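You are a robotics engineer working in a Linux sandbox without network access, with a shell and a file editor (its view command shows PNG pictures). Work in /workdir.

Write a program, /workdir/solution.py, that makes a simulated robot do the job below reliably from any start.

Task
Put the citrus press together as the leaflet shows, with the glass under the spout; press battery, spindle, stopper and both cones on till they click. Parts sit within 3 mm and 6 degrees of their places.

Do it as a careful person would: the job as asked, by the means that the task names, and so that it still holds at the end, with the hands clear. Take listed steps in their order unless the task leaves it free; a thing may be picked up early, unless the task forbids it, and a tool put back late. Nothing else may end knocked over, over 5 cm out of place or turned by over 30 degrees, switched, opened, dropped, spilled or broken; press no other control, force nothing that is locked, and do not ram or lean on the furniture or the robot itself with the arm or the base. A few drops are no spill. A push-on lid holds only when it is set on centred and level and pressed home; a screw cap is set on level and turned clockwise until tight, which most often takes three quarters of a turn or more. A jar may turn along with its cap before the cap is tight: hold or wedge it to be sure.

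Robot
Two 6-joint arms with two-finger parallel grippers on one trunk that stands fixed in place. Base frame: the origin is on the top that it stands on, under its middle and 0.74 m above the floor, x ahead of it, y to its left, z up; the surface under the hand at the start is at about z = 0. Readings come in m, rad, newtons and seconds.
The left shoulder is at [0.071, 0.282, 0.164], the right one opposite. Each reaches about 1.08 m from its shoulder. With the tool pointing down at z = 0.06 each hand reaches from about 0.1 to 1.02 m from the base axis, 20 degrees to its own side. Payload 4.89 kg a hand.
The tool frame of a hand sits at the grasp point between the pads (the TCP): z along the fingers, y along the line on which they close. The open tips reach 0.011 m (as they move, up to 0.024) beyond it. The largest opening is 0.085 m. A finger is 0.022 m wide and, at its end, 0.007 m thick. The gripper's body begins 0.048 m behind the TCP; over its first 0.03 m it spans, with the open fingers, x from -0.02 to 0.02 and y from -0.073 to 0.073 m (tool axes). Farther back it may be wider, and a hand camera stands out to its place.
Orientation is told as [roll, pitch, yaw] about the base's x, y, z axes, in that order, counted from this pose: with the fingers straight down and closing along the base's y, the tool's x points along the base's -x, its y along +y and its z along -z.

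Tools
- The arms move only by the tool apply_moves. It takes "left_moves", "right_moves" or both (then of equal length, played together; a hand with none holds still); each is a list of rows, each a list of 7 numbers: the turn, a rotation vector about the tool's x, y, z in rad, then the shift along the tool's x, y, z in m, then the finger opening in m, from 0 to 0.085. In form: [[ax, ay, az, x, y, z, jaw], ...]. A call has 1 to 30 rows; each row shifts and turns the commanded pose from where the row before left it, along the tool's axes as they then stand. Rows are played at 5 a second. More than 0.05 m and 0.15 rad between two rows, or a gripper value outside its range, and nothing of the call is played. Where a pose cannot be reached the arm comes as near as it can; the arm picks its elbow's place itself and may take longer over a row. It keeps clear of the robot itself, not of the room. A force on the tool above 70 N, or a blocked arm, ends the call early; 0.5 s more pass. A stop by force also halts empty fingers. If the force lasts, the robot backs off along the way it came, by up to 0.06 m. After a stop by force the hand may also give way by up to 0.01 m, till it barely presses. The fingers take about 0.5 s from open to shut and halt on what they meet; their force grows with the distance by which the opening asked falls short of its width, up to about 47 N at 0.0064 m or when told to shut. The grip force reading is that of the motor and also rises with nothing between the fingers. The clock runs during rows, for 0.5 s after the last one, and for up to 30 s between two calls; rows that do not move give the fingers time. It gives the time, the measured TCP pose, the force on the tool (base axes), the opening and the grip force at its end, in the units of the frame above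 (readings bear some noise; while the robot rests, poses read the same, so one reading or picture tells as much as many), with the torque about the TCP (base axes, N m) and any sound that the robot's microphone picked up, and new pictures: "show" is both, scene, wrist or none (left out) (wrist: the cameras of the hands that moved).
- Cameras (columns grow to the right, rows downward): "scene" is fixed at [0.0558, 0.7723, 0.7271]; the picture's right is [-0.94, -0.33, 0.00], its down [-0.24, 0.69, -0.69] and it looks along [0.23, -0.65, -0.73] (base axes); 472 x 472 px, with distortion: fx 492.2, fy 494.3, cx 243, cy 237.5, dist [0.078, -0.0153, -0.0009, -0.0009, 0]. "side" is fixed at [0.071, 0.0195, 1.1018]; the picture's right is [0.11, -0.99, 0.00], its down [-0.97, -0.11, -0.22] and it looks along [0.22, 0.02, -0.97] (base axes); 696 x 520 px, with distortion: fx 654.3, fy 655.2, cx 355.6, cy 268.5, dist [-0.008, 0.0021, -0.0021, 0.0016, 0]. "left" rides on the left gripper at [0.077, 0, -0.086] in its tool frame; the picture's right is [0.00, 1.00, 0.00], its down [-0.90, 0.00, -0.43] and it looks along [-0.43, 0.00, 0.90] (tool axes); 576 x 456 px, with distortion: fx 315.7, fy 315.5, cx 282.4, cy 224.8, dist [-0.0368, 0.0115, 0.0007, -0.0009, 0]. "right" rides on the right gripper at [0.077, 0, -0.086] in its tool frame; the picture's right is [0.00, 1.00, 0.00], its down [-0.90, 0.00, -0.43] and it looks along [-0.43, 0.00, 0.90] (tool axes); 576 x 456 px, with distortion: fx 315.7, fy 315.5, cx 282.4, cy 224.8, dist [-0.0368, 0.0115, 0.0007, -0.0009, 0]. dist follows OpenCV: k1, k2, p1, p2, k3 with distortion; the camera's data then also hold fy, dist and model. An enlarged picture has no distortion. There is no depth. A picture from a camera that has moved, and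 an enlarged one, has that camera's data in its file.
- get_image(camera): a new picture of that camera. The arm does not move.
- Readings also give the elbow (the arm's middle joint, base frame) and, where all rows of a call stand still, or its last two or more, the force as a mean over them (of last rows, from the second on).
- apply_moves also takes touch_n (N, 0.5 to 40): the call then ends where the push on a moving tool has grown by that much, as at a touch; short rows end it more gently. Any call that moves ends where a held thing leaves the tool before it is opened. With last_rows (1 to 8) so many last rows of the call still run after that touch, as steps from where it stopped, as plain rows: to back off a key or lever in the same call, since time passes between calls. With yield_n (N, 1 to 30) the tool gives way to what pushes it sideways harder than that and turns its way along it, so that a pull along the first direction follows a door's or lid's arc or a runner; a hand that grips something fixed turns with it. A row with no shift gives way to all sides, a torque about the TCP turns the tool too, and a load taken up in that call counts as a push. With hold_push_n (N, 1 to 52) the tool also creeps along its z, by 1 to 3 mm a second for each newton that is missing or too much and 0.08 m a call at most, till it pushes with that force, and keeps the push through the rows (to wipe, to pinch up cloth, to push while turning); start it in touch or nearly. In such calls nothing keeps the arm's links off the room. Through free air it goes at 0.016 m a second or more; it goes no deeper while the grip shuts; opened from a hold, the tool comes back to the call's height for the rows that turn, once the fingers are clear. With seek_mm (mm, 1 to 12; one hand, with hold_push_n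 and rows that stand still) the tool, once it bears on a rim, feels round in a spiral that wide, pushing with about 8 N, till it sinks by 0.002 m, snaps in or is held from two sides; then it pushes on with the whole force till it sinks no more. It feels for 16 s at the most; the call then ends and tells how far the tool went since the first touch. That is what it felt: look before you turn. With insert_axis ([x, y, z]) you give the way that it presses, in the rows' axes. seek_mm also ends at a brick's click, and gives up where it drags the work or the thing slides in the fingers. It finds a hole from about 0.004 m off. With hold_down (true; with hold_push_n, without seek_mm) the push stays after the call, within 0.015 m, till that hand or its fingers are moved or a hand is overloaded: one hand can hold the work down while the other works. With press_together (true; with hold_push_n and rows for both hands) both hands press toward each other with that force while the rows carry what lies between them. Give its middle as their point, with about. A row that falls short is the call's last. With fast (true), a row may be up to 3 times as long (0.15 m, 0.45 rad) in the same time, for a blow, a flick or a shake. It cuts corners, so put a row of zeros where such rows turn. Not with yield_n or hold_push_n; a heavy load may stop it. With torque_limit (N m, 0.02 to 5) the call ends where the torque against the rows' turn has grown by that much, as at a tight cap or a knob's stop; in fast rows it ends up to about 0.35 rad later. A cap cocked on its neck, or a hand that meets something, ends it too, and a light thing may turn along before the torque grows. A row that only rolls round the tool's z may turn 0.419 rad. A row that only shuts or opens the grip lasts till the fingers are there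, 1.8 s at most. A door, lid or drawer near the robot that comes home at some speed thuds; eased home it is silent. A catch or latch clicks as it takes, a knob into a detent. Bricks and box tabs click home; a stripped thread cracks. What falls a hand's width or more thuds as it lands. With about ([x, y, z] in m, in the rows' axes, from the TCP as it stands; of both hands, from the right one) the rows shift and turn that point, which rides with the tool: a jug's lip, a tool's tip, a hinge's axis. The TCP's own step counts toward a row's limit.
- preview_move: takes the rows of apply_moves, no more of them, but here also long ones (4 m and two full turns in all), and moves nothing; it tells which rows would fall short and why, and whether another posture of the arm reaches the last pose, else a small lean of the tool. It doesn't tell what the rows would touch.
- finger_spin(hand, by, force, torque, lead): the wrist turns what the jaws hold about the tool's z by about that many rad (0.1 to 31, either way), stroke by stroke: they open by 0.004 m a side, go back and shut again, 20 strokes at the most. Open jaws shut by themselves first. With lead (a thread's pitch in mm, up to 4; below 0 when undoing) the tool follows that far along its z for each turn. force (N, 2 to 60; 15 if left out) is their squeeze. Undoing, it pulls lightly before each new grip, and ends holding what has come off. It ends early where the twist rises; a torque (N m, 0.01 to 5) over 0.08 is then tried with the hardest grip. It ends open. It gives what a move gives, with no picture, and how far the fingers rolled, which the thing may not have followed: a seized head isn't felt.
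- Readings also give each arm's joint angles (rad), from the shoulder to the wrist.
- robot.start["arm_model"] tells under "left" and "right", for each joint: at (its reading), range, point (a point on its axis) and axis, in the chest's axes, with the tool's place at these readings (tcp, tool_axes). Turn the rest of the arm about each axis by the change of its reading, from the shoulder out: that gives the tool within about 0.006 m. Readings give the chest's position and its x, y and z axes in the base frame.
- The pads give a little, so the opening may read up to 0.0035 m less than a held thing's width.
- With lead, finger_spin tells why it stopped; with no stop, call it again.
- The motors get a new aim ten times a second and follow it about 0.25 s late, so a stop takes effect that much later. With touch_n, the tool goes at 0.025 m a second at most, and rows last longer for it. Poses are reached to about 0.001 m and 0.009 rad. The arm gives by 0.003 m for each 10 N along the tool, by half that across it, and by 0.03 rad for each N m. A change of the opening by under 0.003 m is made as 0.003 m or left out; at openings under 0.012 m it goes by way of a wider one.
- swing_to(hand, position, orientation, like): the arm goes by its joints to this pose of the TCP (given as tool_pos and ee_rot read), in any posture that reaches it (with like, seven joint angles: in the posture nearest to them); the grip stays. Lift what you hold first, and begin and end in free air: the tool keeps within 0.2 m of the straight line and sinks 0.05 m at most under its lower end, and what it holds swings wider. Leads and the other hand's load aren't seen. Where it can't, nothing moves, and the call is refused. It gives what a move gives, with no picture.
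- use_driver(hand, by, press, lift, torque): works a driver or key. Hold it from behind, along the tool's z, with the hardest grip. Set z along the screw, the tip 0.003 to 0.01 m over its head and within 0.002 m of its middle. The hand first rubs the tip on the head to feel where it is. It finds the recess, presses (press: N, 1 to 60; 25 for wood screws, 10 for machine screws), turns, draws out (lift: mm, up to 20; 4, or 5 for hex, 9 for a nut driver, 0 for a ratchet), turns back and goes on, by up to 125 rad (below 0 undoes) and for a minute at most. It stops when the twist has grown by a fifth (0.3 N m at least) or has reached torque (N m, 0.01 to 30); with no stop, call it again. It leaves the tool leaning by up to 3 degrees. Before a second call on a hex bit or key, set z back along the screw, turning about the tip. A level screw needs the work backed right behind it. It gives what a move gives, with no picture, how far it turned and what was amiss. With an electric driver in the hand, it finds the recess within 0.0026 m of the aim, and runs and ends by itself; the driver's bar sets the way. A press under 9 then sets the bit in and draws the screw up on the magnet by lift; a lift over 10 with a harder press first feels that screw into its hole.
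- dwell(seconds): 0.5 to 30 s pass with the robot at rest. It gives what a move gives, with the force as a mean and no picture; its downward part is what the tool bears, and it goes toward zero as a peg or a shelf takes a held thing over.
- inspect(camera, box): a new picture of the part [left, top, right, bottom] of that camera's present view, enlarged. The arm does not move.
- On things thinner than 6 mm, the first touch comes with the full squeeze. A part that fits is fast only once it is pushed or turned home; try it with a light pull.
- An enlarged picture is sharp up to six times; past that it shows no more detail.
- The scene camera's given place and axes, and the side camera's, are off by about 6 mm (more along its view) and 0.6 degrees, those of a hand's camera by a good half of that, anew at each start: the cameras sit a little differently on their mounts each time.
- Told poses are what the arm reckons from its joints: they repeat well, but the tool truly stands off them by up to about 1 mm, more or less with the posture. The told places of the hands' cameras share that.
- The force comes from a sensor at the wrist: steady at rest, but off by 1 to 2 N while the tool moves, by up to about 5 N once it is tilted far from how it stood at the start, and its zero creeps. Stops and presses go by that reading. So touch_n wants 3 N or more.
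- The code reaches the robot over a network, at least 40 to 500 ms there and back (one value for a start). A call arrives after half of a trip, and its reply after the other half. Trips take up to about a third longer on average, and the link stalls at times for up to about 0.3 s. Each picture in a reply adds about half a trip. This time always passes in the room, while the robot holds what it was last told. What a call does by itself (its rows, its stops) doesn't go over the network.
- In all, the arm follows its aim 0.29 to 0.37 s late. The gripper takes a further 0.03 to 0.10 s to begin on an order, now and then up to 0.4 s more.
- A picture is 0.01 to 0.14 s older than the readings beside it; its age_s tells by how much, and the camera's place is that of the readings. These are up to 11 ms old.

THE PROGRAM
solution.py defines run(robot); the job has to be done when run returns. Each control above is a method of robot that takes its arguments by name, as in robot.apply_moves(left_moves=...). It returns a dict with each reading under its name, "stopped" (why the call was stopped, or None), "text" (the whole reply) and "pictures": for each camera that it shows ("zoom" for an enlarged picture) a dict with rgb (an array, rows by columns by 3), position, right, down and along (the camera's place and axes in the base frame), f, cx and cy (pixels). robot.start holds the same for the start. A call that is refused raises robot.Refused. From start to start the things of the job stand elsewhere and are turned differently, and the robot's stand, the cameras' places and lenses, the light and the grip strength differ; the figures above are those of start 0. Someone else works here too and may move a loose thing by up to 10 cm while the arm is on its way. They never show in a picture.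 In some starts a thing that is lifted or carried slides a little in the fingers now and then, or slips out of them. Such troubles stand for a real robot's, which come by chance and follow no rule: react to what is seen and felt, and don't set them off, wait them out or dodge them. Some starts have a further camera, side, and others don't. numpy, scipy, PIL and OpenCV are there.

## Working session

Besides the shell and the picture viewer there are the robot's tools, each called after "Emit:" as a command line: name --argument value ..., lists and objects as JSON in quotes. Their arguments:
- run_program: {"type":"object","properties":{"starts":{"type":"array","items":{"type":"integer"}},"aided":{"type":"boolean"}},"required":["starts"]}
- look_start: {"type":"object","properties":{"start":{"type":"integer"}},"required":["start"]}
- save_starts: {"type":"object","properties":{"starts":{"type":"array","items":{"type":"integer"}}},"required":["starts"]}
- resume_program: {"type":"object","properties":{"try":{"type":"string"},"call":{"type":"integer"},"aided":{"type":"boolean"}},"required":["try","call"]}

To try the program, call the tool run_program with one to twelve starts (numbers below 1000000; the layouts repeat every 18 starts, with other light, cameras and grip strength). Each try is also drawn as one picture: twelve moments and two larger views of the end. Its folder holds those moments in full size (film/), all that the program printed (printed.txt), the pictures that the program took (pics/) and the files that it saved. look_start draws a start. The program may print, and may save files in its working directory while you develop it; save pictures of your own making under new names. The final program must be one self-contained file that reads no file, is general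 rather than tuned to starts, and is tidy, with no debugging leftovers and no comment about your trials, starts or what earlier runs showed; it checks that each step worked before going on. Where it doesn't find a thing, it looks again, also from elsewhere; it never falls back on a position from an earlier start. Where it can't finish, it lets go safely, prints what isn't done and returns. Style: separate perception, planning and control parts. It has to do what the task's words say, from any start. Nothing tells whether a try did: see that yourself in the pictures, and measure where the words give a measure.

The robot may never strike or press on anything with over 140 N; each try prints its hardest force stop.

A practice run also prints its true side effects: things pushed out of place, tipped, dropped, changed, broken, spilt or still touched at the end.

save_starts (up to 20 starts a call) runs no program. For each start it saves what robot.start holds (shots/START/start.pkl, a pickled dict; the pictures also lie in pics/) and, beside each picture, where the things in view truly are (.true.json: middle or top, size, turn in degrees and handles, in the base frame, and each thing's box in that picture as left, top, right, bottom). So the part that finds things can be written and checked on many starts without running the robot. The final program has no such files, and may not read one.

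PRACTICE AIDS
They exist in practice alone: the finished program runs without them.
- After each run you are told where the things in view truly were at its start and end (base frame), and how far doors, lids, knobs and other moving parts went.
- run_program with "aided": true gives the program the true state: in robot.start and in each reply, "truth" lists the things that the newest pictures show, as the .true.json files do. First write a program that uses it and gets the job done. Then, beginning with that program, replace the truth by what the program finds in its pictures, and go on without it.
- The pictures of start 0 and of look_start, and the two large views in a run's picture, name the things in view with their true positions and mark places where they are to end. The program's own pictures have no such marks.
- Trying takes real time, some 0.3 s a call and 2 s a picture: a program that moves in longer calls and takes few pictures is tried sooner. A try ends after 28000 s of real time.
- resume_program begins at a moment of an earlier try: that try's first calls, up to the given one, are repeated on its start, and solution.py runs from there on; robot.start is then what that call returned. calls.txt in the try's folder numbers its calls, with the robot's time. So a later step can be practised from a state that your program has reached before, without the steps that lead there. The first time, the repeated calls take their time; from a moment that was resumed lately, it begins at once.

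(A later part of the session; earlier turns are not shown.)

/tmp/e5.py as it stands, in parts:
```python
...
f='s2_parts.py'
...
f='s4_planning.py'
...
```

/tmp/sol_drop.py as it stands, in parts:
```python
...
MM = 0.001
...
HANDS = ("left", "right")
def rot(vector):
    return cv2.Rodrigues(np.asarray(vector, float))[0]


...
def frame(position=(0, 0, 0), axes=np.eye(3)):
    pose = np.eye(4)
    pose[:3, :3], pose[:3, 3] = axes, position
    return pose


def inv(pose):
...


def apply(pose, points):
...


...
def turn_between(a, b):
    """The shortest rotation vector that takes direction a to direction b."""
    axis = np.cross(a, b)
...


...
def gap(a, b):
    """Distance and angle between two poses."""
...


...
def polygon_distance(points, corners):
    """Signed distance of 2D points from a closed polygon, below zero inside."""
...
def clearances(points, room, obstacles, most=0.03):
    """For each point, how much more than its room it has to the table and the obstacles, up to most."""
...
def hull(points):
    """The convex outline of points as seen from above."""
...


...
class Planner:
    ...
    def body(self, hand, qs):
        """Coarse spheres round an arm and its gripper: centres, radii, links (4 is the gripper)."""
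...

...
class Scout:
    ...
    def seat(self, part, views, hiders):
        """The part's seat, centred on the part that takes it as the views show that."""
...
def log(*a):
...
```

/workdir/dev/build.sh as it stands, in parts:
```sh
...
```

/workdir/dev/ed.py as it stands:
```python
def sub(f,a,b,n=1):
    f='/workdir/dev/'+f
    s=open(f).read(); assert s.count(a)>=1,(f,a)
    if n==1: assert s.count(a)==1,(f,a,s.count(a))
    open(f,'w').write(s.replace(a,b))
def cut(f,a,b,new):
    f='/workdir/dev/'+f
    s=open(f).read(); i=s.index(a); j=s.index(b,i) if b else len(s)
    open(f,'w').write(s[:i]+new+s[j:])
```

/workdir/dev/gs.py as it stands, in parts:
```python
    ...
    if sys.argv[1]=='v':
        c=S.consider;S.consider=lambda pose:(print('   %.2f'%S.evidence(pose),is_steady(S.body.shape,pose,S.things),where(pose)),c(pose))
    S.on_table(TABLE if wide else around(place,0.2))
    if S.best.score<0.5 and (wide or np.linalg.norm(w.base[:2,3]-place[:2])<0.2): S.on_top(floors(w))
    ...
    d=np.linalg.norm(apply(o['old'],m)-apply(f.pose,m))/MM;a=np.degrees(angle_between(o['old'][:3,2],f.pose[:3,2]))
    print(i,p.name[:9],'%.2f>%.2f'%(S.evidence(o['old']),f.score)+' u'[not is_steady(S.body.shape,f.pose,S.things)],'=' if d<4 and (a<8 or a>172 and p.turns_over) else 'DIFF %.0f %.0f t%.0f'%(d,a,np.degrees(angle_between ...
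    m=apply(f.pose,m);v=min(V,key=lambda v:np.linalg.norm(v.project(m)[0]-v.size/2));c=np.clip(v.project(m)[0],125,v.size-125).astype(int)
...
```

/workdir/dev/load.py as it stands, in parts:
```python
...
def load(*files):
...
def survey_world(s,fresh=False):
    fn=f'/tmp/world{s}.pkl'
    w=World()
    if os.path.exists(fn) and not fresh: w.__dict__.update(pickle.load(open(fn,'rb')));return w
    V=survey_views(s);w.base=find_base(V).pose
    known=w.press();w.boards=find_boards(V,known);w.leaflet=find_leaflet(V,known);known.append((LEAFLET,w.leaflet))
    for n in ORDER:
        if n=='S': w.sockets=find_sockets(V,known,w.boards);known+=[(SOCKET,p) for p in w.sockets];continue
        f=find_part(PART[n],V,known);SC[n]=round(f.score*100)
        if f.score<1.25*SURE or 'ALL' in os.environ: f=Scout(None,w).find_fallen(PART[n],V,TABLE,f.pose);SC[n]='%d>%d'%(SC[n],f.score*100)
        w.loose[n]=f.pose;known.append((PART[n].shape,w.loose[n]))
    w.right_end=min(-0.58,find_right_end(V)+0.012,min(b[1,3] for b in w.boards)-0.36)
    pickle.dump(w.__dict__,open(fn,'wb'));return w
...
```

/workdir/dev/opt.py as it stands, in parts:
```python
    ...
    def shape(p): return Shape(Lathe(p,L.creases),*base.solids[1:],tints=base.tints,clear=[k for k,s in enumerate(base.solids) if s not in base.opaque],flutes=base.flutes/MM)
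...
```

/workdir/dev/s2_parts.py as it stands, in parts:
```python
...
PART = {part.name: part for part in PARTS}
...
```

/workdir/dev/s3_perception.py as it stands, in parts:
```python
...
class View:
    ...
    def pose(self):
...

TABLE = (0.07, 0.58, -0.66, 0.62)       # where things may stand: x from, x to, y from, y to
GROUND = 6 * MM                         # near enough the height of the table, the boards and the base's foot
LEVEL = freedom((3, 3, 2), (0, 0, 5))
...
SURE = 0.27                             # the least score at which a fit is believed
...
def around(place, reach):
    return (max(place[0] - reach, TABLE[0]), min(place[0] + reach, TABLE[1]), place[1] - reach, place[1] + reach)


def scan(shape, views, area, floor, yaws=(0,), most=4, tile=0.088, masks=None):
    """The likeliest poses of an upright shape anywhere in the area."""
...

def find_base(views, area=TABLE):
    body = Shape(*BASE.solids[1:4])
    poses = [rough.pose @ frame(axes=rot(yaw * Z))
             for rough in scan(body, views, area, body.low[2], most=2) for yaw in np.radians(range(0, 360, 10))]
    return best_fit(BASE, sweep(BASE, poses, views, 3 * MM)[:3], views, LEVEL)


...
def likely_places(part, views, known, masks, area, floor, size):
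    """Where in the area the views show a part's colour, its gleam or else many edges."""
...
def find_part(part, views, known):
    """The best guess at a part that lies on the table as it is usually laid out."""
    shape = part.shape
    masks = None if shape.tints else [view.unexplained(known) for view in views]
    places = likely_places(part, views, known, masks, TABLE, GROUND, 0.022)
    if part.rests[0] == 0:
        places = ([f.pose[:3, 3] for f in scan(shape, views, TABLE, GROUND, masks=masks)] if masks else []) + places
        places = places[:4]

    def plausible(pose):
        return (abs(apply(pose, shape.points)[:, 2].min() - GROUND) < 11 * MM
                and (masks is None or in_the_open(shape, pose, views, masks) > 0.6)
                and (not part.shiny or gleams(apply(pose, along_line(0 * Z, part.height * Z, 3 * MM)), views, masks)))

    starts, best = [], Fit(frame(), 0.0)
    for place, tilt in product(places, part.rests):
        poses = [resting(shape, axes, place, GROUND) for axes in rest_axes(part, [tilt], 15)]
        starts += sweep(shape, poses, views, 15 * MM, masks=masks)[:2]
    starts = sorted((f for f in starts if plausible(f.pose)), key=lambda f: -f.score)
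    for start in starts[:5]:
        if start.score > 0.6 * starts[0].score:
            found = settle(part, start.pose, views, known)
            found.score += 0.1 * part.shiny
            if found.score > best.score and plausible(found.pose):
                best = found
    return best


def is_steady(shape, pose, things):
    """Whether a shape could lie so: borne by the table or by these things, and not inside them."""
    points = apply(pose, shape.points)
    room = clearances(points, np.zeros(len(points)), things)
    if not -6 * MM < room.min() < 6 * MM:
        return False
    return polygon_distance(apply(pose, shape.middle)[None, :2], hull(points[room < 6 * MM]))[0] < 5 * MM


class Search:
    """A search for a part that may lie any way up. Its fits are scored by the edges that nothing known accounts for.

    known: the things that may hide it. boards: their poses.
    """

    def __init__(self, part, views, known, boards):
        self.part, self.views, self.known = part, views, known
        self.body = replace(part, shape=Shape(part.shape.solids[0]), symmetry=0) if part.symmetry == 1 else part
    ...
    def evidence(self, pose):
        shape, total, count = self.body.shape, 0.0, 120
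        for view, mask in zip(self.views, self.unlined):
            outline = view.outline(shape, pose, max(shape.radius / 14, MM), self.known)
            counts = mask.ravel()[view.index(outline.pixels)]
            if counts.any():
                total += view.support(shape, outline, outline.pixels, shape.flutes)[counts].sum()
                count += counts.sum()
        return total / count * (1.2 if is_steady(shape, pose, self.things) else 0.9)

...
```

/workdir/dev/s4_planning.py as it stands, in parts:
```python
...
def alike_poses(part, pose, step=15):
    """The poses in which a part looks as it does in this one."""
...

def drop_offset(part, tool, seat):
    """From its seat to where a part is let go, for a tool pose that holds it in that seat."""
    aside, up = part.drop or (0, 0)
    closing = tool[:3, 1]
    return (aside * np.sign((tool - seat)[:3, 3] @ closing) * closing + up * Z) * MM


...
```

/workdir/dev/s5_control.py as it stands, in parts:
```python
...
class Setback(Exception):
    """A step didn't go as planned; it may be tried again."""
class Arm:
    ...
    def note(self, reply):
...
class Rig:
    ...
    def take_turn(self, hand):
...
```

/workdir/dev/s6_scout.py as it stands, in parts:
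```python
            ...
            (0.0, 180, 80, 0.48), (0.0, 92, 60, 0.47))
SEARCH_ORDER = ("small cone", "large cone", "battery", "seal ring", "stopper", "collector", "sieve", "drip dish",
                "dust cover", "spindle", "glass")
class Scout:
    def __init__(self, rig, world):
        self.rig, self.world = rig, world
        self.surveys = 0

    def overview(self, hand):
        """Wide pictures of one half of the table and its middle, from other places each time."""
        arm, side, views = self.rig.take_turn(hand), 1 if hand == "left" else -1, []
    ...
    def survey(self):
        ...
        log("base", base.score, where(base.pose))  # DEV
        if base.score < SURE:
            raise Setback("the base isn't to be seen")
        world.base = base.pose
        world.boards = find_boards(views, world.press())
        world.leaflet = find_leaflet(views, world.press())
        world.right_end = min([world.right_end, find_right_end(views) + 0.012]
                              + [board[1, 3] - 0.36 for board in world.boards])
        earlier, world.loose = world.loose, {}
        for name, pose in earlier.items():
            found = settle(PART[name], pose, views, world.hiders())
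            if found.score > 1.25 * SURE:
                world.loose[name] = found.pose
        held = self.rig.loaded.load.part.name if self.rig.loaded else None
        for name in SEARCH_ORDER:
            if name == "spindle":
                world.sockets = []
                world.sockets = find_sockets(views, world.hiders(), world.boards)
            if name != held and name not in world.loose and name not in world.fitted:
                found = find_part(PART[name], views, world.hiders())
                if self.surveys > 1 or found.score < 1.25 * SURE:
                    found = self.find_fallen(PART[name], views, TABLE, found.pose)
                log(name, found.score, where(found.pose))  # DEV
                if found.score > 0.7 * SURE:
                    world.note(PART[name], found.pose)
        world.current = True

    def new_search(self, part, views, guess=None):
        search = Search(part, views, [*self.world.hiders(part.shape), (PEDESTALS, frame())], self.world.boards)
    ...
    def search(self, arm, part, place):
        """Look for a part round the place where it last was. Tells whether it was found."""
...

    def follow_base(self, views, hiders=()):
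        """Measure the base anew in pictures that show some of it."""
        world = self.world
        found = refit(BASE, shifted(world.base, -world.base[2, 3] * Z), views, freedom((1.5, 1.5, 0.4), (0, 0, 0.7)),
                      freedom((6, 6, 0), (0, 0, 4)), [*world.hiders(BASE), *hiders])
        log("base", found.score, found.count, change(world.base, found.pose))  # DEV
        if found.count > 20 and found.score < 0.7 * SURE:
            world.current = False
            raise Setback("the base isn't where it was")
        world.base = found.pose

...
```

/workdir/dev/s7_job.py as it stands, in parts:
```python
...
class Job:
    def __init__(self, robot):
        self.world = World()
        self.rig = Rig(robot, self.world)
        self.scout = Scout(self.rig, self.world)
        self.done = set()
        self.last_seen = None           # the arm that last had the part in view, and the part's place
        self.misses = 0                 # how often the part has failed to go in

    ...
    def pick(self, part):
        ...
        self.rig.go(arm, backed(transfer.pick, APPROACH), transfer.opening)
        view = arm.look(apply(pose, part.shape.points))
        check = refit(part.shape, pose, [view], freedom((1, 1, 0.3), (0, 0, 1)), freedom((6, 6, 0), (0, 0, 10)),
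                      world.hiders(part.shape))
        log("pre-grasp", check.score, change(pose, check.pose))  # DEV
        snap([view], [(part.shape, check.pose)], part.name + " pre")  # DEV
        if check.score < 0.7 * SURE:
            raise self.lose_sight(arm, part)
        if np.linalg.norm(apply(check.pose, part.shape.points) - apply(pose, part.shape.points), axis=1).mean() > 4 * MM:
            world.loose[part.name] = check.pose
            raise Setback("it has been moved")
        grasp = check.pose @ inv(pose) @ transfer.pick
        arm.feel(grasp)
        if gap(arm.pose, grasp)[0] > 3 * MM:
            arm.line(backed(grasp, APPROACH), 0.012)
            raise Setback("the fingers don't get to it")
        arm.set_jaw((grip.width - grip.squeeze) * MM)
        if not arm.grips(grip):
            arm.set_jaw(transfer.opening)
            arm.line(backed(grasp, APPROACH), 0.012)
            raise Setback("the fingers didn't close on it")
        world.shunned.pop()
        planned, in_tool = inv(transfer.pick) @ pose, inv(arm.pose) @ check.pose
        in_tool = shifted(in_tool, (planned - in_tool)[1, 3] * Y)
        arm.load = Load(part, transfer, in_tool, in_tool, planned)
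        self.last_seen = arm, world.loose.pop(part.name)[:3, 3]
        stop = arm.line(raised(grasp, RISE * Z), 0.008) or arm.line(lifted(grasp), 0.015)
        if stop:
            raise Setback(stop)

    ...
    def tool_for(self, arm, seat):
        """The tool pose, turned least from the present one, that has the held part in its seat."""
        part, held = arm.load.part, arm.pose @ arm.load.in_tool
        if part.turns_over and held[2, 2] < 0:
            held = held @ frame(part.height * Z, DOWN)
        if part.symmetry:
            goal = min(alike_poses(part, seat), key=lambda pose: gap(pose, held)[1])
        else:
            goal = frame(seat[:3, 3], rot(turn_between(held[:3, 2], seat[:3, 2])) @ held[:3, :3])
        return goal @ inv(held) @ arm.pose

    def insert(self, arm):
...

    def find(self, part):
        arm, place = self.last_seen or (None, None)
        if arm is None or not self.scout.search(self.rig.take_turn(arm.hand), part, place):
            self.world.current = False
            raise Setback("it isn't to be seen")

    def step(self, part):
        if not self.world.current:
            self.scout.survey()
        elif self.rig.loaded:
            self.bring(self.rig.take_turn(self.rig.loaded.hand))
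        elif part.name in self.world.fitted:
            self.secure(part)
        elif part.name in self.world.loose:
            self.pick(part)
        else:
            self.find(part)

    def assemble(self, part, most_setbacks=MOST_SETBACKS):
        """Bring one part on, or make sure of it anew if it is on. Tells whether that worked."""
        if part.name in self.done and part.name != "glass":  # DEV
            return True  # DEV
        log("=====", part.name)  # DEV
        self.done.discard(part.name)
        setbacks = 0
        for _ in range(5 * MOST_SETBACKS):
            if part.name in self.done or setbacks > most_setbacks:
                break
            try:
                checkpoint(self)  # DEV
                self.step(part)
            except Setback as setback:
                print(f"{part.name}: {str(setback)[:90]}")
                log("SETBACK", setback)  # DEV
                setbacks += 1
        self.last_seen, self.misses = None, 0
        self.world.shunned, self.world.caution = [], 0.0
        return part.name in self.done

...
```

```bash
cd /workdir/dev; python3 - <<'E'
from ed import *
cut('s3_perception.py','def is_steady(','class Search:','''def steadiness(shape, pose, things):
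    """A weight for a pose: high where the table or these things bear the shape, low where nothing even props it."""
    points = apply(pose, shape.points)
    room = clearances(points, np.zeros(len(points)), things)
    if abs(room.min()) < 6 * MM:
        if polygon_distance(apply(pose, shape.middle)[None, :2], hull(points[room < 6 * MM]))[0] < 5 * MM:
            return 1.2
    return 0.9 if (room < np.minimum(points[:, 2], 0.015)).any() else 0.6


''')
sub('s3_perception.py','total / count * (1.2 if is_steady(shape, pose, self.things) else 0.9)','total / count * steadiness(shape, pose, self.things)')
sub('s3_perception.py','''TABLE = (0.07, 0.58, -0.66, 0.62)       # where things may stand: x from, x to, y from, y to
''','''TABLE = (0.0, 0.7, -0.68, 0.74)         # x from, x to, y from, y to
LAID_OUT = (0.07, 0.58, -0.66, 0.62)    # the part of it where things stand unless they have rolled away
''')
sub('s3_perception.py','''    return (max(place[0] - reach, TABLE[0]), min(place[0] + reach, TABLE[1]), place[1] - reach, place[1] + reach)
''','''    """The part of the table within reach of a place."""
    middle = np.clip(place[:2], TABLE[::2], TABLE[1::2])
    return np.clip(np.repeat(middle, 2) + [-reach, reach] * 2, np.repeat(TABLE[::2], 2), np.repeat(TABLE[1::2], 2))
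''')
sub('s3_perception.py','def find_base(views, area=TABLE):','def find_base(views):')
sub('s3_perception.py','scan(body, views, area, body.low[2], most=2)','scan(body, views, LAID_OUT, body.low[2], most=2)')
sub('s3_perception.py','likely_places(part, views, known, masks, TABLE, GROUND, 0.022)','likely_places(part, views, known, masks, LAID_OUT, GROUND, 0.022)')
sub('s3_perception.py','''        places = ([f.pose[:3, 3] for f in scan(shape, views, TABLE, GROUND, masks=masks)] if masks else []) + places
        places = places[:4]
''','''        scanned = scan(shape, views, LAID_OUT, GROUND, masks=masks) if masks else []
        places = ([f.pose[:3, 3] for f in scanned] + places)[:4]
''')
sub('s6_scout.py','views, TABLE, found.pose)','views, LAID_OUT, found.pose)')
sub('s6_scout.py','''SEARCH_ORDER =''','''OUTSKIRTS = np.array([(0.57, 0.38), (0.57, -0.36), (0.3, 0.6), (0.3, -0.54), (0.12, 0.0)])     # beyond the overview
SEARCH_ORDER =''')
sub('s6_scout.py','''        self.surveys = 0

''','''        self.surveys = 0
        self.missed = set()             # the parts that the last survey didn't find

''')
sub('s6_scout.py','''        earlier, world.loose = world.loose, {}
''','''        earlier, world.loose, self.missed = world.loose, {}, set()
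''')
sub('s6_scout.py','''                    world.note(PART[name], found.pose)
        world.current''','''                    world.note(PART[name], found.pose)
                if found.score < 1.25 * SURE:
                    self.missed.add(name)
        world.current''')
sub('s6_scout.py','# the parts that the last survey didn\'t find','# the parts that the last survey didn\'t find for sure')
sub('s6_scout.py','''    def follow_base(self''','''    def search_outskirts(self, part, near):
        """Look for a part round the edges of the table, the nearest first. Tells whether it was found."""
        self.missed.discard(part.name)
        places = sorted(OUTSKIRTS, key=lambda place: np.linalg.norm(place - near[:2]))
        return any(self.search(self.rig.take_turn(HANDS[int(place[1] < 0)]), part, place) for place in places)

    def follow_base(self''')
cut('s7_job.py','    def find(self, part):','    def step(self','''    def find(self, part):
        """Look for a part where it was last seen and, if a survey has missed it too, where it may have rolled."""
        if self.last_seen:
            arm, place = self.last_seen
            if self.scout.search(self.rig.take_turn(arm.hand), part, place):
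                return
            if part.name in self.scout.missed and self.scout.search_outskirts(part, place):
                return
        self.world.current = False
        raise Setback("it isn't to be seen")

''')
sub('s7_job.py','''        self.done = set()
''','''        self.mishaps = (Setback, robot.Refused, ValueError)     # the last: a fit that has no solution
        self.done = set()
''')
sub('s7_job.py','''            except Setback as setback:
                print(f"{part.name}: {str(setback)[:90]}")
                log("SETBACK", setback)  # DEV
''','''            except self.mishaps as setback:
                print(f"{part.name}: {str(setback)[:90]}")
                log("SETBACK", setback, "" if isinstance(setback, Setback) else __import__("traceback").format_exc())  # DEV
''')
sub('s7_job.py','''            except Setback as setback:
                print(f"The {arm.hand}''','''            except self.mishaps as setback:
                print(f"The {arm.hand}''')
sub('gs.py','is_steady(S.body.shape,pose,S.things)','steadiness(S.body.shape,pose,S.things)')
sub('gs.py',"' u'[not is_steady(S.body.shape,f.pose,S.things)]","' s%.1f'%steadiness(S.body.shape,f.pose,S.things)")
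sub('gs.py','TABLE if','LAID_OUT if')
sub('load.py','V,TABLE,','V,LAID_OUT,')
E
cat fl.py | head -20; python3 -c "
import pickle;print(len(pickle.load(open('falls.pkl','rb'))))"
```

```text
from load import *
F=pickle.load(open('/workdir/dev/falls.pkl','rb'))
def case(i):
    o=F[i];V=[]
    for d in o['views']:
        m=Mount();m.pose=d['mount']
        V.append(View(dict(rgb=cv2.imdecode(d['png'],1),f=d['f'],cx=d['c'][0],cy=d['c'][1]),m,d['tool'],[]));V[-1].open_area=cv2.imdecode(d['open'],0)
    w=World();w.__dict__.update(o['st']['world']);return PART[o['name']],V,w,o['st']['last'][1],o
def lab(im,t):
    im=(255*(im/255.)**0.8).astype(np.uint8)[::-1,::-1].copy();cv2.putText(im,t,(4,16),0,0.55,(255,255,0),1,cv2.LINE_AA);return im[::-1,::-1]
103
```

```bash
cd /workdir/dev; (timeout 570 ./r gs.py q $(seq 0 2 102) > /tmp/a.txt 2>&1 &); timeout 570 ./r gs.py q $(seq 1 2 101) > /tmp/b.txt 2>&1; sleep 5; cat /tmp/a.txt /tmp/b.txt | sort -n | grep -v " s1.2 = " ; cat /tmp/a.txt /tmp/b.txt | wc -l
```

```text
7 spindle 0.00>0.20 s1.2 DIFF 543 177 t177 3s
20 collector 0.04>0.27 s0.9 DIFF 63 180 t0 11s
21 battery 0.42>0.44 s1.2 DIFF 12 180 t90 2s
36 large con 0.41>0.41 s0.9 = 1s
45 battery 0.18>0.50 s1.2 DIFF 24 90 t90 2s
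46 drip dish 0.68>0.81 s1.2 DIFF 2 178 t2 4s
54 collector 0.27>0.28 s0.9 DIFF 228 22 t0 11s
66 dust cove 0.32>0.49 s1.2 DIFF 14 22 t146 9s
72 collector 0.62>0.63 s0.9 = 6s
75 small con 0.00>0.47 s1.2 DIFF 160 94 t83 6s
76 large con 0.46>0.52 s1.2 DIFF 17 21 t0 1s
77 dust cove 0.29>0.55 s1.2 DIFF 28 156 t146 6s
84 seal ring 0.36>0.69 s1.2 DIFF 12 101 t91 1s
88 small con 0.29>0.41 s1.2 DIFF 28 138 t42 3s
89 large con 0.02>0.02 s0.9 DIFF 30 108 t119 4s
90 dust cove 0.04>0.51 s1.2 DIFF 217 143 t146 5s
95 spindle 0.40>0.42 s1.2 DIFF 6 6 t96 16s
97 stopper 0.30>0.36 s1.2 DIFF 9 91 t90 7s
101 seal ring 0.00>0.66 s1.2 DIFF 495 89 t89 3s
98
```

```bash
cd /workdir/dev; ./build.sh 035_start80:540:sieve 035_start82:829:sieve; sed -n '538,542p' ../runs/035_start80/calls.txt | cut -c1-150; sed -n '827,831p' ../runs/035_start82/calls.txt | cut -c1-150
```

```text
2587 ../solution.py
538 1312.9 s apply_moves
539 1314.6 s apply_moves
540 1317.9 s apply_moves
541 1320.9 s apply_moves
542 1323.0 s apply_moves
827 1981.0 s apply_moves
828 1982.6 s apply_moves
829 1985.8 s apply_moves
830 1988.5 s apply_moves
831 1990.4 s apply_moves
```

Emit:
resume_program --try "035_start80" --call 540 --aided true

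```text
start 80: the program ran to its end; ended at 1636 s after 138 calls; force stops 0; side effects: none; picture: runs/037_start80/film.png
truly, at the start (base frame, m): citrus press base middle [0.311, 0.065, 0.053], turned -90.0 degrees; drip dish middle [0.268, -0.252, 0.015], turned -90.0 degrees; juice glass middle [0.462, -0.337, 0.044], turned 169.0 degrees; seal ring middle [0.234, 0.41, 0.013], turned 98.0 degrees; juice collector middle [0.378, 0.302, 0.025], turned 179.0 degrees; pulp sieve middle [0.446, 0.465, 0.022], turned 143.0 degrees; dust cover middle [0.402, -0.141, 0.039], turned -90.0 degrees; battery middle [0.221, -0.337, 0.018], turned -143.0 degrees; drive spindle middle [0.246, 0.479, 0.016], turned -87.0 degrees; spout stopper middle [0.431, 0.178, 0.012], turned -124.0 degrees; small cone middle [0.222, -0.144, 0.027], turned -110.0 degrees; large cone middle [0.365, -0.242, 0.032], turned -90.0 degrees; citrus press leaflet middle [0.59, -0.007, 0.133], turned -89.0 degrees; citrus press parts board middle [0.337, 0.358, 0.011], turned -91.0 degrees; citrus press parts board middle [0.34, -0.227, 0.004], turned -90.0 degrees
truly, at the end (base frame, m): citrus press base middle [0.311, 0.065, 0.053], turned -90.0 degrees; drip dish middle [0.311, -0.014, 0.019], turned 88.0 degrees; juice glass middle [0.311, -0.014, 0.051], turned -138.0 degrees; seal ring middle [0.311, 0.086, 0.105], turned -152.0 degrees; juice collector middle [0.31, 0.069, 0.117], turned -89.0 degrees; pulp sieve middle [0.31, 0.086, 0.134], turned -91.0 degrees; dust cover middle [0.434, -0.178, 0.039], turned -81.0 degrees; battery middle [0.311, 0.162, 0.047], turned 90.0 degrees; drive spindle middle [0.311, 0.086, 0.119], turned 123.0 degrees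; spout stopper middle [0.311, 0.006, 0.115], turned -160.0 degrees; small cone middle [0.222, -0.144, 0.027], turned -110.0 degrees; large cone middle [0.365, -0.242, 0.032], turned -90.0 degrees
resuming ('/workdir/runs/035_start80', 540, 'sieve', '')
sieve: it isn't to be seen
The press is put together.
```

Emit:
resume_program --try "035_start82" --call 829 --aided true

```text
start 82: the program ran to its end; ended at 2313 s after 146 calls; force stops 0; side effects: none; picture: runs/038_start82/film.png
truly, at the start (base frame, m): citrus press base middle [0.361, -0.078, 0.053], turned -98.0 degrees; drip dish middle [0.206, -0.437, 0.013], turned -110.0 degrees; juice glass middle [0.455, -0.426, 0.044], turned -176.0 degrees; seal ring middle [0.228, 0.274, 0.013], turned 58.0 degrees; juice collector middle [0.371, 0.166, 0.025], turned 176.0 degrees; pulp sieve middle [0.462, 0.304, 0.022], turned -167.0 degrees; dust cover middle [0.403, -0.275, 0.039], turned -93.0 degrees; battery middle [0.378, -0.488, 0.018], turned 112.0 degrees; drive spindle middle [0.307, 0.299, 0.016], turned -51.0 degrees; spout stopper middle [0.243, 0.042, 0.012], turned -123.0 degrees; small cone middle [0.262, -0.318, 0.027], turned -27.0 degrees; large cone middle [0.365, -0.392, 0.032], turned -90.0 degrees; citrus press leaflet middle [0.613, -0.042, 0.133], turned -86.0 degrees; citrus press parts board middle [0.34, -0.377, 0.004], turned -90.0 degrees; citrus press parts board middle [0.334, 0.224, 0.011], turned -94.0 degrees
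truly, at the end (base frame, m): citrus press base middle [0.361, -0.078, 0.053], turned -98.0 degrees; drip dish middle [0.35, -0.156, 0.019], turned 117.0 degrees; juice glass middle [0.35, -0.155, 0.051], turned 91.0 degrees; seal ring middle [0.364, -0.057, 0.105], turned -22.0 degrees; juice collector middle [0.362, -0.073, 0.117], turned -96.0 degrees; pulp sieve middle [0.363, -0.057, 0.134], turned -38.0 degrees; dust cover middle [0.402, -0.274, 0.039], turned -93.0 degrees; battery middle [0.374, 0.019, 0.047], turned -98.0 degrees; drive spindle middle [0.364, -0.057, 0.119], turned 109.0 degrees; spout stopper middle [0.356, -0.136, 0.115], turned 64.0 degrees; small cone middle [0.262, -0.318, 0.027], turned -27.0 degrees; large cone middle [0.365, -0.392, 0.032], turned -90.0 degrees
resuming ('/workdir/runs/035_start82', 829, 'sieve', '')
sieve: it isn't to be seen
sieve: it has been moved
The press is put together.
```

```bash
cd /workdir/runs; cut -c1-160 037_start80/log.txt; cut -c1-160 038_start82/log.txt
```

```text
 540     0 ===== glass
 540     0 @
 547  1333 base 0.49 189 d[0.  0.1 0.2] r[ 0.  0. -0.]
 547  1333 seated 0.62 [99.6  0.1 15.2] tilt 0.2 yaw -0.0
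 547  1333 ===== glass
 547  1333 @
 555  1353 base 0.48 190 d[-0.6  0.1 -0.4] r[0. 0. 0.]
 555  1353 seated 0.59 [99.6 -0.3 14.9] tilt 0.2 yaw -0.0
 555  1353 ===== stopper
 555  1353 @
 561  1367 close look 0.91 [393.2  75.8   0.7] tilt 0.0 yaw -120.7 d[ 0.1 -0.   0.5] r[-0. -0.  0.]
 561  1367 plan right 2.1 w20 open 35 tilt 20/20 seat
 565  1378 pre-grasp 0.84 d[ 0.7 -0.1 -0.1] r[0. 0. 0.]
 569  1387 @
 572  1391 in hand 0.64 60 d[-0.5  0.1  0.9] r[ 0.1  0.6 -0.1]
 572  1391 base 0.65 96 d[-0.6 -0.4  0.3] r[ 0.   0.  -0.4]
 572  1391 collector 0.76 152 d[-0.4  0.  -0.4] r[-0.  -0.   0.5]
 575  1396 in hand 0.76 65 d[-0.3 -0.   0.5] r[ 0.1 -0.2 -0. ]
 575  1396 base 0.65 148 d[ 0.1 -0.1 -0. ] r[ 0.   0.  -0.1]
 575  1396 collector 0.76 267 d[-0.4  0.3 -0.6] r[-0.  -0.   0.6]
 577  1401 touch at [ 0.08 -0.13  0.57] force [ 0.5 -1.1  0.6]
 578  1403 press 15 at [ 0.58 -0.53  0.57] force [ 0.2 -1.7  0.9] False
 579  1406 press 25 at [ 0.58 -0.83 -0.73] force [ 0.6 -1.6  0.1] True
 581  1409 ===== sieve
 581  1409 @
 581  1409 SETBACK it isn't to be seen 
 581  1409 @
 620  1484 base 0.51 [310.9  86.4   0.7] tilt 0.0 yaw -90.1
 620  1484 sieve 0.92 [434.7 189.2  31.2] tilt 174.9 yaw -119.4
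 620  1484 dust cover 0.76 [ 433.4 -177.6    8.3] tilt 0.0 yaw 0.0
 620  1484 @
 630  1534 settled 0.65 [434.5 188.7  31.3] tilt 174.8 yaw -119.4
 630  1534 close look 0.88 [434.5 188.7  31.3] tilt 174.8 yaw -119.4 d[-0.2 -0.6  0.1] r[ 0.5 -1.2 -0.1]
 630  1534 plan left 8.0 w39 open 48 tilt 46/64 rest [378.7 298.7  55. ] tilt 66.0 yaw 135.0
 634  1545 pre-grasp 0.66 d[-0.   0.3  0.3] r[-0.   0.   0.5]
 638  1554 @
 641  1560 in hand 0.71 100 d[-0.8  0.2  0.6] r[ 0.1 -0.  -0.1]
 643  1566 down at [ 0.39  0.66 -4.29] force [ 2.2 -1.7  3.5]
 645  1569 @
 652  1584 settled 0.28 [390.7 321.7  -6.5] tilt 0.0 yaw -121.7
 652  1584 close look 0.87 [390.9 322.    8. ] tilt 0.0 yaw 121.8 d[-3.1  7.7 17.8] r[  -0.    -0.  -116.4]
 652  1584 plan left 0.6 w3 open 20 tilt 0/0 seat
 656  1592 pre-grasp 0.82 d[ 0.   0.2 -0.1] r[-0.  0.  0.]
 660  1601 @
 663  1605 in hand 0.69 238 d[-1.3  0.6  0.4] r[-0.3 -0.1  0. ]
 663  1605 base 0.54 133 d[ 0.2 -0.  -0.6] r[0. 0. 0.]
 663  1605 collector 0.75 68 d[-0.1 -0.4  0.1] r[0. 0. 0.]
 666  1610 in hand 0.72 238 d[0.  0.1 0.1] r[-0.2  0.   0. ]
 666  1610 base 0.55 260 d[-0.  -0.1  0.1] r[ 0.   0.  -0.1]
 666  1610 collector 0.75 87 d[-0.  -0.2  0.1] r[-0.  0.  0.]
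 668  1615 touch at [ 0.29 -0.47 -0.59] force [0.6 0.3 1.5]
 670  1618 @
 677  1631 base 0.62 178 d[-0.2 -0.1  0.3] r[0.  0.  0.2]
 677  1631 seated 0.78 [  0.3  -0.7 119.1] tilt 0.1 yaw 0.0
 678  1636 real time 406.53
 829     0 ===== glass
 829     0 @
 836  1999 base 0.47 185 d[ 0.3 -0.4 -0. ] r[ 0.   0.  -0.3]
 836  1999 seated 0.48 [99.6 -1.3 15.1] tilt 0.1 yaw 0.0
 836  1999 ===== glass
 836  1999 @
 843  2015 base 0.50 179 d[-0.2 -0.4  0.3] r[0.  0.  0.3]
 843  2015 seated 0.47 [99.4 -2.  15. ] tilt 0.1 yaw 0.0
 843  2015 ===== sieve
 843  2015 @
 843  2015 SETBACK it isn't to be seen 
 843  2015 @
 881  2084 base 0.48 [364.1 -56.9   1.1] tilt 0.0 yaw -97.7
 881  2084 sieve 0.80 [454.2  69.6  31.2] tilt 174.7 yaw -179.9
 881  2084 @
 891  2129 settled 0.65 [454.1  70.1  31.1] tilt 176.0 yaw -179.9
 891  2129 close look 0.87 [454.1  70.1  31.1] tilt 176.0 yaw -179.9 d[-0.1  0.6 -0. ] r[-0.8 -1.   0. ]
 891  2129 plan left 8.0 w39 open 48 tilt 47/64 rest [378.7 158.7  55. ] tilt 66.0 yaw 135.0
 895  2143 pre-grasp 0.50 d[ 0.1 -1.2  0.1] r[ -0.    0.  -10.4]
 895  2143 SETBACK it has been moved 
 895  2143 @
 905  2165 settled 0.64 [454.2  69.4  31. ] tilt 175.0 yaw 169.7
 905  2165 close look 0.82 [454.2  69.4  31. ] tilt 175.0 yaw 169.7 d[ 0.   0.4 -0.2] r[ 1.   0.4 -0. ]
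 905  2165 plan left 8.0 w39 open 48 tilt 45/64 rest [378.7 158.7  55. ] tilt 66.0 yaw 135.0
 909  2178 pre-grasp 0.56 d[0.  0.  0.3] r[ 0.  -0.   0.8]
 913  2186 @
 916  2192 in hand 0.64 98 d[-1.4  0.7  1. ] r[ 0.6  0.2 -0.8]
 918  2197 down at [-0.16  0.03 -4.63] force [-2.5 -0.7 -1.5]
 920  2201 @
 927  2215 settled 0.04 [395.9 173.4  -9.5] tilt 11.7 yaw 18.3
 927  2215 close look 0.47 [349.1 196.   34.6] tilt 178.6 yaw -179.5 d[-44.6  22.1  45.1] r[-29.7 176.9   1.9]
 927  2215 plan left 7.9 w39 open 48 tilt 49/64 rest [378.7 198.7  55. ] tilt 66.0 yaw 135.0
 931  2226 pre-grasp 0.32 d[-0.1 -0.2  0.3] r[ 0. -0. -0.]
 935  2234 @
 938  2242 in hand 0.69 98 d[-0.8  0.   1. ] r[-0.6 -0.5  0.7]
 940  2246 down at [-0.19  0.22 -3.55] force [-2.2 -0.1 -1.1]
 942  2250 @
 949  2264 settled 0.12 [390.8 211.7  -7.2] tilt 0.0 yaw -106.6
 949  2264 close look 0.70 [387.2 205.7   8. ] tilt 0.0 yaw 180.0 d[-6.5 -8.4 17.6] r[  0.    0.  -73.4]
 949  2264 plan left 0.6 w3 open 20 tilt 0/0 seat
 953  2272 pre-grasp 0.75 d[ 0.2  0.4 -0.2] r[ 0.  0. -0.]
 957  2280 @
 960  2284 in hand 0.55 235 d[-0.4  0.7  0.4] r[-0.4 -0.   0. ]
 960  2284 base 0.48 145 d[ 0.3  0.4 -1. ] r[ 0.   0.  -0.2]
 960  2284 collector 0.67 72 d[-0.7  0.2  0.1] r[0.  0.  0.2]
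 963  2289 in hand 0.55 236 d[0.  0.1 0.1] r[-0.2  0.  -0. ]
 963  2289 base 0.50 286 d[ 0.  -0.1  0.1] r[0. 0. 0.]
 963  2289 collector 0.68 106 d[-0.7  0.2  0.1] r[0.  0.  0.2]
 965  2294 touch at [-0.81 -0.2  -0.36] force [-1.5 -1.7  2.2]
 967  2297 @
 974  2309 base 0.56 200 d[-0.2 -0.3  0.5] r[0.  0.  0.1]
 974  2309 seated 0.65 [  0.2  -0.8 119.3] tilt 0.1 yaw 0.0
 975  2313 real time 1651.31
```

```bash
cd /workdir/dev; python3 - <<'E'
from ed import *
sub('s4_planning.py','''def drop_offset(''','''def nearest_alike(part, pose, like):
    """Of the poses in which a part looks as it does in this one, the one that is turned least from another."""
    if part.symmetry:
        return min(alike_poses(part, pose), key=lambda option: gap(option, like)[1])
    return frame(pose[:3, 3], rot(turn_between(like[:3, 2], pose[:3, 2])) @ like[:3, :3])


def drop_offset(''')
sub('s7_job.py','''        if part.symmetry:
            goal = min(alike_poses(part, seat), key=lambda pose: gap(pose, held)[1])
        else:
            goal = frame(seat[:3, 3], rot(turn_between(held[:3, 2], seat[:3, 2])) @ held[:3, :3])
        return goal @ inv(held) @ arm.pose
''','''        return nearest_alike(part, seat, held) @ inv(held) @ arm.pose
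''')
sub('s7_job.py','''        if np.linalg.norm(apply(check.pose, part.shape.points) - apply(pose, part.shape.points), axis=1).mean() > 4 * MM:
            world.loose[part.name] = check.pose
            raise Setback("it has been moved")
        grasp = check.pose @ inv(pose) @ transfer.pick
''','''        now = nearest_alike(part, check.pose, pose)
        if np.linalg.norm(apply(now, part.shape.points) - apply(pose, part.shape.points), axis=1).mean() > 4 * MM:
            world.loose[part.name] = now
            raise Setback("it has been moved")
        grasp = now @ inv(pose) @ transfer.pick
''')
sub('s7_job.py','inv(arm.pose) @ check.pose','inv(arm.pose) @ now')
E
./build.sh; awk 'length>120' s[1-9]_*.py | grep -v "# DEV"
```

```text
2591 ../solution.py
            starts += sweep(shape, poses, self.views, 0.02 if shape.tints else 0.04, 4 * MM, masks, shape.radius / 14)[:4]
        """Bring the shut fingertips down to a tool pose and on till they touch. Returns the arm, and whether they do."""
```

Emit:
run_program --starts '[90,91,92,93,94,95]'

```text
start 90: the program ran to its end; ended at 1252 s after 648 calls; force stops 0; side effects: none; picture: runs/039_start90/film.png
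truly, at the start (base frame, m): citrus press base middle [0.329, 0.014, 0.053], turned -7.0 degrees; drip dish middle [0.242, -0.261, 0.015], turned 147.0 degrees; juice glass middle [0.441, -0.306, 0.044], turned -12.0 degrees; seal ring middle [0.215, 0.329, 0.011], turned 4.0 degrees; juice collector middle [0.385, 0.251, 0.025], turned 179.0 degrees; pulp sieve middle [0.361, 0.415, 0.022], turned -14.0 degrees; dust cover middle [0.393, -0.17, 0.039], turned -87.0 degrees; battery middle [0.243, -0.358, 0.018], turned 102.0 degrees; drive spindle middle [0.403, 0.171, 0.016], turned 16.0 degrees; spout stopper middle [0.231, 0.206, 0.02], turned -63.0 degrees; small cone middle [0.214, -0.151, 0.027], turned 98.0 degrees; large cone middle [0.352, -0.334, 0.032], turned -99.0 degrees; citrus press leaflet middle [0.609, 0.02, 0.133], turned -93.0 degrees; citrus press parts board middle [0.345, 0.307, 0.011], turned -91.0 degrees; citrus press parts board middle [0.336, -0.259, 0.004], turned -87.0 degrees
truly, at the end (base frame, m): citrus press base middle [0.329, 0.015, 0.053], turned -7.0 degrees; drip dish middle [0.408, 0.005, 0.019], turned 136.0 degrees; juice glass middle [0.408, 0.007, 0.051], turned 7.0 degrees; seal ring middle [0.309, 0.017, 0.105], turned 51.0 degrees; juice collector middle [0.325, 0.015, 0.117], turned -7.0 degrees; pulp sieve middle [0.308, 0.017, 0.134], turned -88.0 degrees; dust cover middle [0.308, 0.017, 0.168], turned -72.0 degrees; battery middle [0.233, 0.026, 0.047], turned -7.0 degrees; drive spindle middle [0.308, 0.017, 0.119], turned -123.0 degrees; spout stopper middle [0.388, 0.008, 0.115], turned -73.0 degrees; small cone middle [0.308, 0.017, 0.145], turned 95.0 degrees; large cone middle [0.308, 0.017,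 0.153], turned -50.0 degrees
battery: stopped in row 5 (right hand): the held thing left the tool; the commanded pose is now the
battery: it has slid in the fingers
battery: it has slid in the fingers
spindle: stopped in row 6 (left hand): the held thing left the tool; the commanded pose is now the 
spindle: it has slid in the fingers
seal ring: it has slid in the fingers
The press is put together.

start 91: the program ran to its end; ended at 862 s after 480 calls; force stops 0; side effects: none; picture: runs/039_start91/film.png
truly, at the start (base frame, m): citrus press base middle [0.325, 0.033, 0.053], turned -167.0 degrees; drip dish middle [0.293, -0.297, 0.015], turned 75.0 degrees; juice glass middle [0.422, -0.375, 0.044], turned -23.0 degrees; seal ring middle [0.252, 0.217, 0.013], turned 5.0 degrees; juice collector middle [0.375, 0.241, 0.025], turned -101.0 degrees; pulp sieve middle [0.352, 0.405, 0.022], turned -87.0 degrees; dust cover middle [0.405, -0.173, 0.039], turned -92.0 degrees; battery middle [0.197, -0.347, 0.016], turned 178.0 degrees; drive spindle middle [0.227, 0.363, 0.016], turned -124.0 degrees; spout stopper middle [0.244, 0.169, 0.02], turned 50.0 degrees; small cone middle [0.239, -0.189, 0.027], turned 168.0 degrees; large cone middle [0.438, -0.274, 0.032], turned -98.0 degrees; citrus press leaflet middle [0.611, 0.083, 0.133], turned -85.0 degrees; citrus press parts board middle [0.338, 0.302, 0.011], turned -88.0 degrees; citrus press parts board middle [0.34, -0.257, 0.004], turned -92.0 degrees
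truly, at the end (base frame, m): citrus press base middle [0.325, 0.033, 0.053], turned -167.0 degrees; drip dish middle [0.247, 0.016, 0.019], turned -115.0 degrees; juice glass middle [0.248, 0.015, 0.051], turned 44.0 degrees; seal ring middle [0.346, 0.038, 0.105], turned -46.0 degrees; juice collector middle [0.331, 0.034, 0.117], turned -166.0 degrees; pulp sieve middle [0.346, 0.037, 0.134], turned -152.0 degrees; dust cover middle [0.346, 0.037, 0.168], turned -71.0 degrees; battery middle [0.42, 0.054, 0.047], turned 13.0 degrees; drive spindle middle [0.346, 0.037, 0.119], turned 23.0 degrees; spout stopper middle [0.269, 0.018, 0.115], turned -27.0 degrees; small cone middle [0.346, 0.037, 0.145], turned -176.0 degrees; large cone middle [0.346, 0.037, 0.153], turned -56.0 degrees
glass: stopped in row 4 (right hand): the held thing left the tool; the commanded pose is now the
sieve: it sits askew
The press is put together.

start 92: the program ran to its end; ended at 800 s after 440 calls; force stops 0; side effects: none; picture: runs/039_start92/film.png
truly, at the start (base frame, m): citrus press base middle [0.303, -0.091, 0.053], turned -92.0 degrees; drip dish middle [0.249, -0.386, 0.015], turned -171.0 degrees; juice glass middle [0.357, -0.493, 0.044], turned -9.0 degrees; seal ring middle [0.207, 0.077, 0.012], turned -97.0 degrees; juice collector middle [0.378, 0.137, 0.025], turned 179.0 degrees; pulp sieve middle [0.385, 0.276, 0.022], turned -91.0 degrees; dust cover middle [0.402, -0.291, 0.039], turned -90.0 degrees; battery middle [0.453, -0.47, 0.018], turned -47.0 degrees; drive spindle middle [0.261, 0.17, 0.016], turned 94.0 degrees; spout stopper middle [0.285, 0.254, 0.02], turned 92.0 degrees; small cone middle [0.261, -0.305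, 0.027], turned 85.0 degrees; large cone middle [0.359, -0.406, 0.032], turned -24.0 degrees; citrus press leaflet middle [0.595, -0.113, 0.133], turned -94.0 degrees; citrus press parts board middle [0.338, 0.193, 0.011], turned -91.0 degrees; citrus press parts board middle [0.34, -0.377, 0.004], turned -90.0 degrees
truly, at the end (base frame, m): citrus press base middle [0.303, -0.091, 0.053], turned -92.0 degrees; drip dish middle [0.3, -0.17, 0.019], turned 80.0 degrees; juice glass middle [0.3, -0.17, 0.051], turned 86.0 degrees; seal ring middle [0.303, -0.07, 0.105], turned -145.0 degrees; juice collector middle [0.303, -0.087, 0.117], turned -92.0 degrees; pulp sieve middle [0.304, -0.07, 0.134], turned -145.0 degrees; dust cover middle [0.303, -0.071, 0.168], turned -42.0 degrees; battery middle [0.306, 0.006, 0.047], turned 88.0 degrees; drive spindle middle [0.303, -0.07, 0.119], turned 54.0 degrees; spout stopper middle [0.301, -0.15, 0.115], turned 72.0 degrees; small cone middle [0.303, -0.07, 0.145], turned 90.0 degrees; large cone middle [0.303, -0.07, 0.153], turned 65.0 degrees
The press is put together.

start 93: the program ran to its end; ended at 824 s after 445 calls; force stops 0; side effects: none; picture: runs/039_start93/film.png
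truly, at the start (base frame, m): citrus press base middle [0.317, -0.087, 0.053], turned -86.0 degrees; drip dish middle [0.245, -0.425, 0.015], turned -81.0 degrees; juice glass middle [0.447, -0.443, 0.044], turned -91.0 degrees; seal ring middle [0.277, 0.317, 0.013], turned 17.0 degrees; juice collector middle [0.382, 0.152, 0.025], turned 180.0 degrees; pulp sieve middle [0.408, 0.32, 0.022], turned 101.0 degrees; dust cover middle [0.402, -0.291, 0.039], turned -90.0 degrees; battery middle [0.227, -0.296, 0.018], turned 173.0 degrees; drive spindle middle [0.279, 0.235, 0.016], turned -99.0 degrees; spout stopper middle [0.269, 0.157, 0.02], turned 164.0 degrees; small cone middle [0.301, -0.261, 0.027], turned -63.0 degrees; large cone middle [0.365, -0.392, 0.032], turned -90.0 degrees; citrus press leaflet middle [0.623, -0.082, 0.133], turned -88.0 degrees; citrus press parts board middle [0.34, 0.207, 0.011], turned -90.0 degrees; citrus press parts board middle [0.34, -0.377, 0.004], turned -90.0 degrees
truly, at the end (base frame, m): citrus press base middle [0.317, -0.087, 0.053], turned -86.0 degrees; drip dish middle [0.324, -0.166, 0.019], turned 143.0 degrees; juice glass middle [0.324, -0.166, 0.051], turned -9.0 degrees; seal ring middle [0.316, -0.065, 0.105], turned -25.0 degrees; juice collector middle [0.317, -0.082, 0.117], turned -86.0 degrees; pulp sieve middle [0.316, -0.066, 0.134], turned 51.0 degrees; dust cover middle [0.316, -0.066, 0.168], turned -49.0 degrees; battery middle [0.31, 0.01, 0.047], turned 94.0 degrees; drive spindle middle [0.316, -0.066, 0.119], turned 44.0 degrees; spout stopper middle [0.322, -0.145, 0.115], turned 62.0 degrees; small cone middle [0.316, -0.066, 0.145], turned -46.0 degrees; large cone middle [0.316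, -0.066, 0.153], turned -40.0 degrees
The press is put together.

start 94: the program ran to its end; ended at 984 s after 475 calls; force stops 0; side effects: none; picture: runs/039_start94/film.png
truly, at the start (base frame, m): citrus press base middle [0.278, -0.084, 0.053], turned -79.0 degrees; drip dish middle [0.218, -0.402, 0.015], turned -90.0 degrees; juice glass middle [0.427, -0.462, 0.042], turned 32.0 degrees; seal ring middle [0.158, 0.295, 0.01], turned 155.0 degrees; juice collector middle [0.332, 0.152, 0.025], turned 180.0 degrees; pulp sieve middle [0.404, 0.306, 0.022], turned -126.0 degrees; dust cover middle [0.335, -0.288, 0.039], turned 92.0 degrees; battery middle [0.27, -0.473, 0.018], turned 44.0 degrees; drive spindle middle [0.447, 0.031, 0.008], turned 133.0 degrees; spout stopper middle [0.243, 0.252, 0.02], turned 172.0 degrees; small cone middle [0.229, -0.304, 0.027], turned -127.0 degrees; large cone middle [0.315, -0.392, 0.032], turned -90.0 degrees; citrus press leaflet middle [0.565, -0.004, 0.133], turned -92.0 degrees; citrus press parts board middle [0.29, 0.207, 0.011], turned -90.0 degrees
truly, at the end (base frame, m): citrus press base middle [0.278, -0.084, 0.053], turned -79.0 degrees; drip dish middle [0.292, -0.161, 0.019], turned 165.0 degrees; juice glass middle [0.292, -0.162, 0.051], turned 101.0 degrees; seal ring middle [0.274, -0.063, 0.105], turned 165.0 degrees; juice collector middle [0.277, -0.079, 0.117], turned -79.0 degrees; pulp sieve middle [0.274, -0.063, 0.134], turned 179.0 degrees; dust cover middle [0.273, -0.063, 0.168], turned 140.0 degrees; battery middle [0.259, 0.012, 0.047], turned 101.0 degrees; drive spindle middle [0.274, -0.063, 0.119], turned 120.0 degrees; spout stopper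 middle [0.29, -0.141, 0.115], turned -115.0 degrees; small cone middle [0.274, -0.063, 0.145], turned -13.0 degrees; large cone middle [0.274, -0.063, 0.153], turned -65.0 degrees
battery: stopped in row 6 (right hand): the held thing left the tool; the commanded pose is now the
battery: there is no way to take it as it lay
The press is put together.

start 95: the program ran to its end; ended at 868 s after 460 calls; force stops 0; side effects: none; picture: runs/039_start95/film.png
truly, at the start (base frame, m): citrus press base middle [0.273, -0.115, 0.053], turned 165.0 degrees; drip dish middle [0.242, -0.454, 0.015], turned 23.0 degrees; juice glass middle [0.452, -0.537, 0.044], turned -123.0 degrees; seal ring middle [0.447, -0.015, 0.005], turned -26.0 degrees; juice collector middle [0.382, 0.102, 0.025], turned 180.0 degrees; pulp sieve middle [0.408, 0.256, 0.022], turned -5.0 degrees; dust cover middle [0.402, -0.36, 0.039], turned 119.0 degrees; battery middle [0.252, -0.536, 0.018], turned -165.0 degrees; drive spindle middle [0.211, 0.255, 0.014], turned -171.0 degrees; spout stopper middle [0.207, 0.025, 0.012], turned -140.0 degrees; small cone middle [0.219, -0.316, 0.027], turned -33.0 degrees; large cone middle [0.344, -0.486, 0.032], turned 180.0 degrees; citrus press leaflet middle [0.606, -0.173, 0.133], turned -85.0 degrees; citrus press parts board middle [0.34, 0.157, 0.011], turned -90.0 degrees
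truly, at the end (base frame, m): citrus press base middle [0.273, -0.115, 0.053], turned 165.0 degrees; drip dish middle [0.196, -0.094, 0.019], turned -124.0 degrees; juice glass middle [0.196, -0.094, 0.051], turned -69.0 degrees; seal ring middle [0.293, -0.12, 0.105], turned 14.0 degrees; juice collector middle [0.276, -0.116, 0.117], turned 164.0 degrees; pulp sieve middle [0.292, -0.121, 0.134], turned -60.0 degrees; dust cover middle [0.292, -0.121, 0.168], turned 154.0 degrees; battery middle [0.367, -0.14, 0.047], turned 165.0 degrees; drive spindle middle [0.293, -0.12, 0.119], turned 7.0 degrees; spout stopper middle [0.215, -0.098, 0.115], turned -178.0 degrees; small cone middle [0.293, -0.12, 0.145], turned 77.0 degrees; large cone middle [0.293, -0.12, 0.153], turned -121.0 degrees
battery: it has slid in the fingers
battery: it has slid in the fingers
The press is put together.
```

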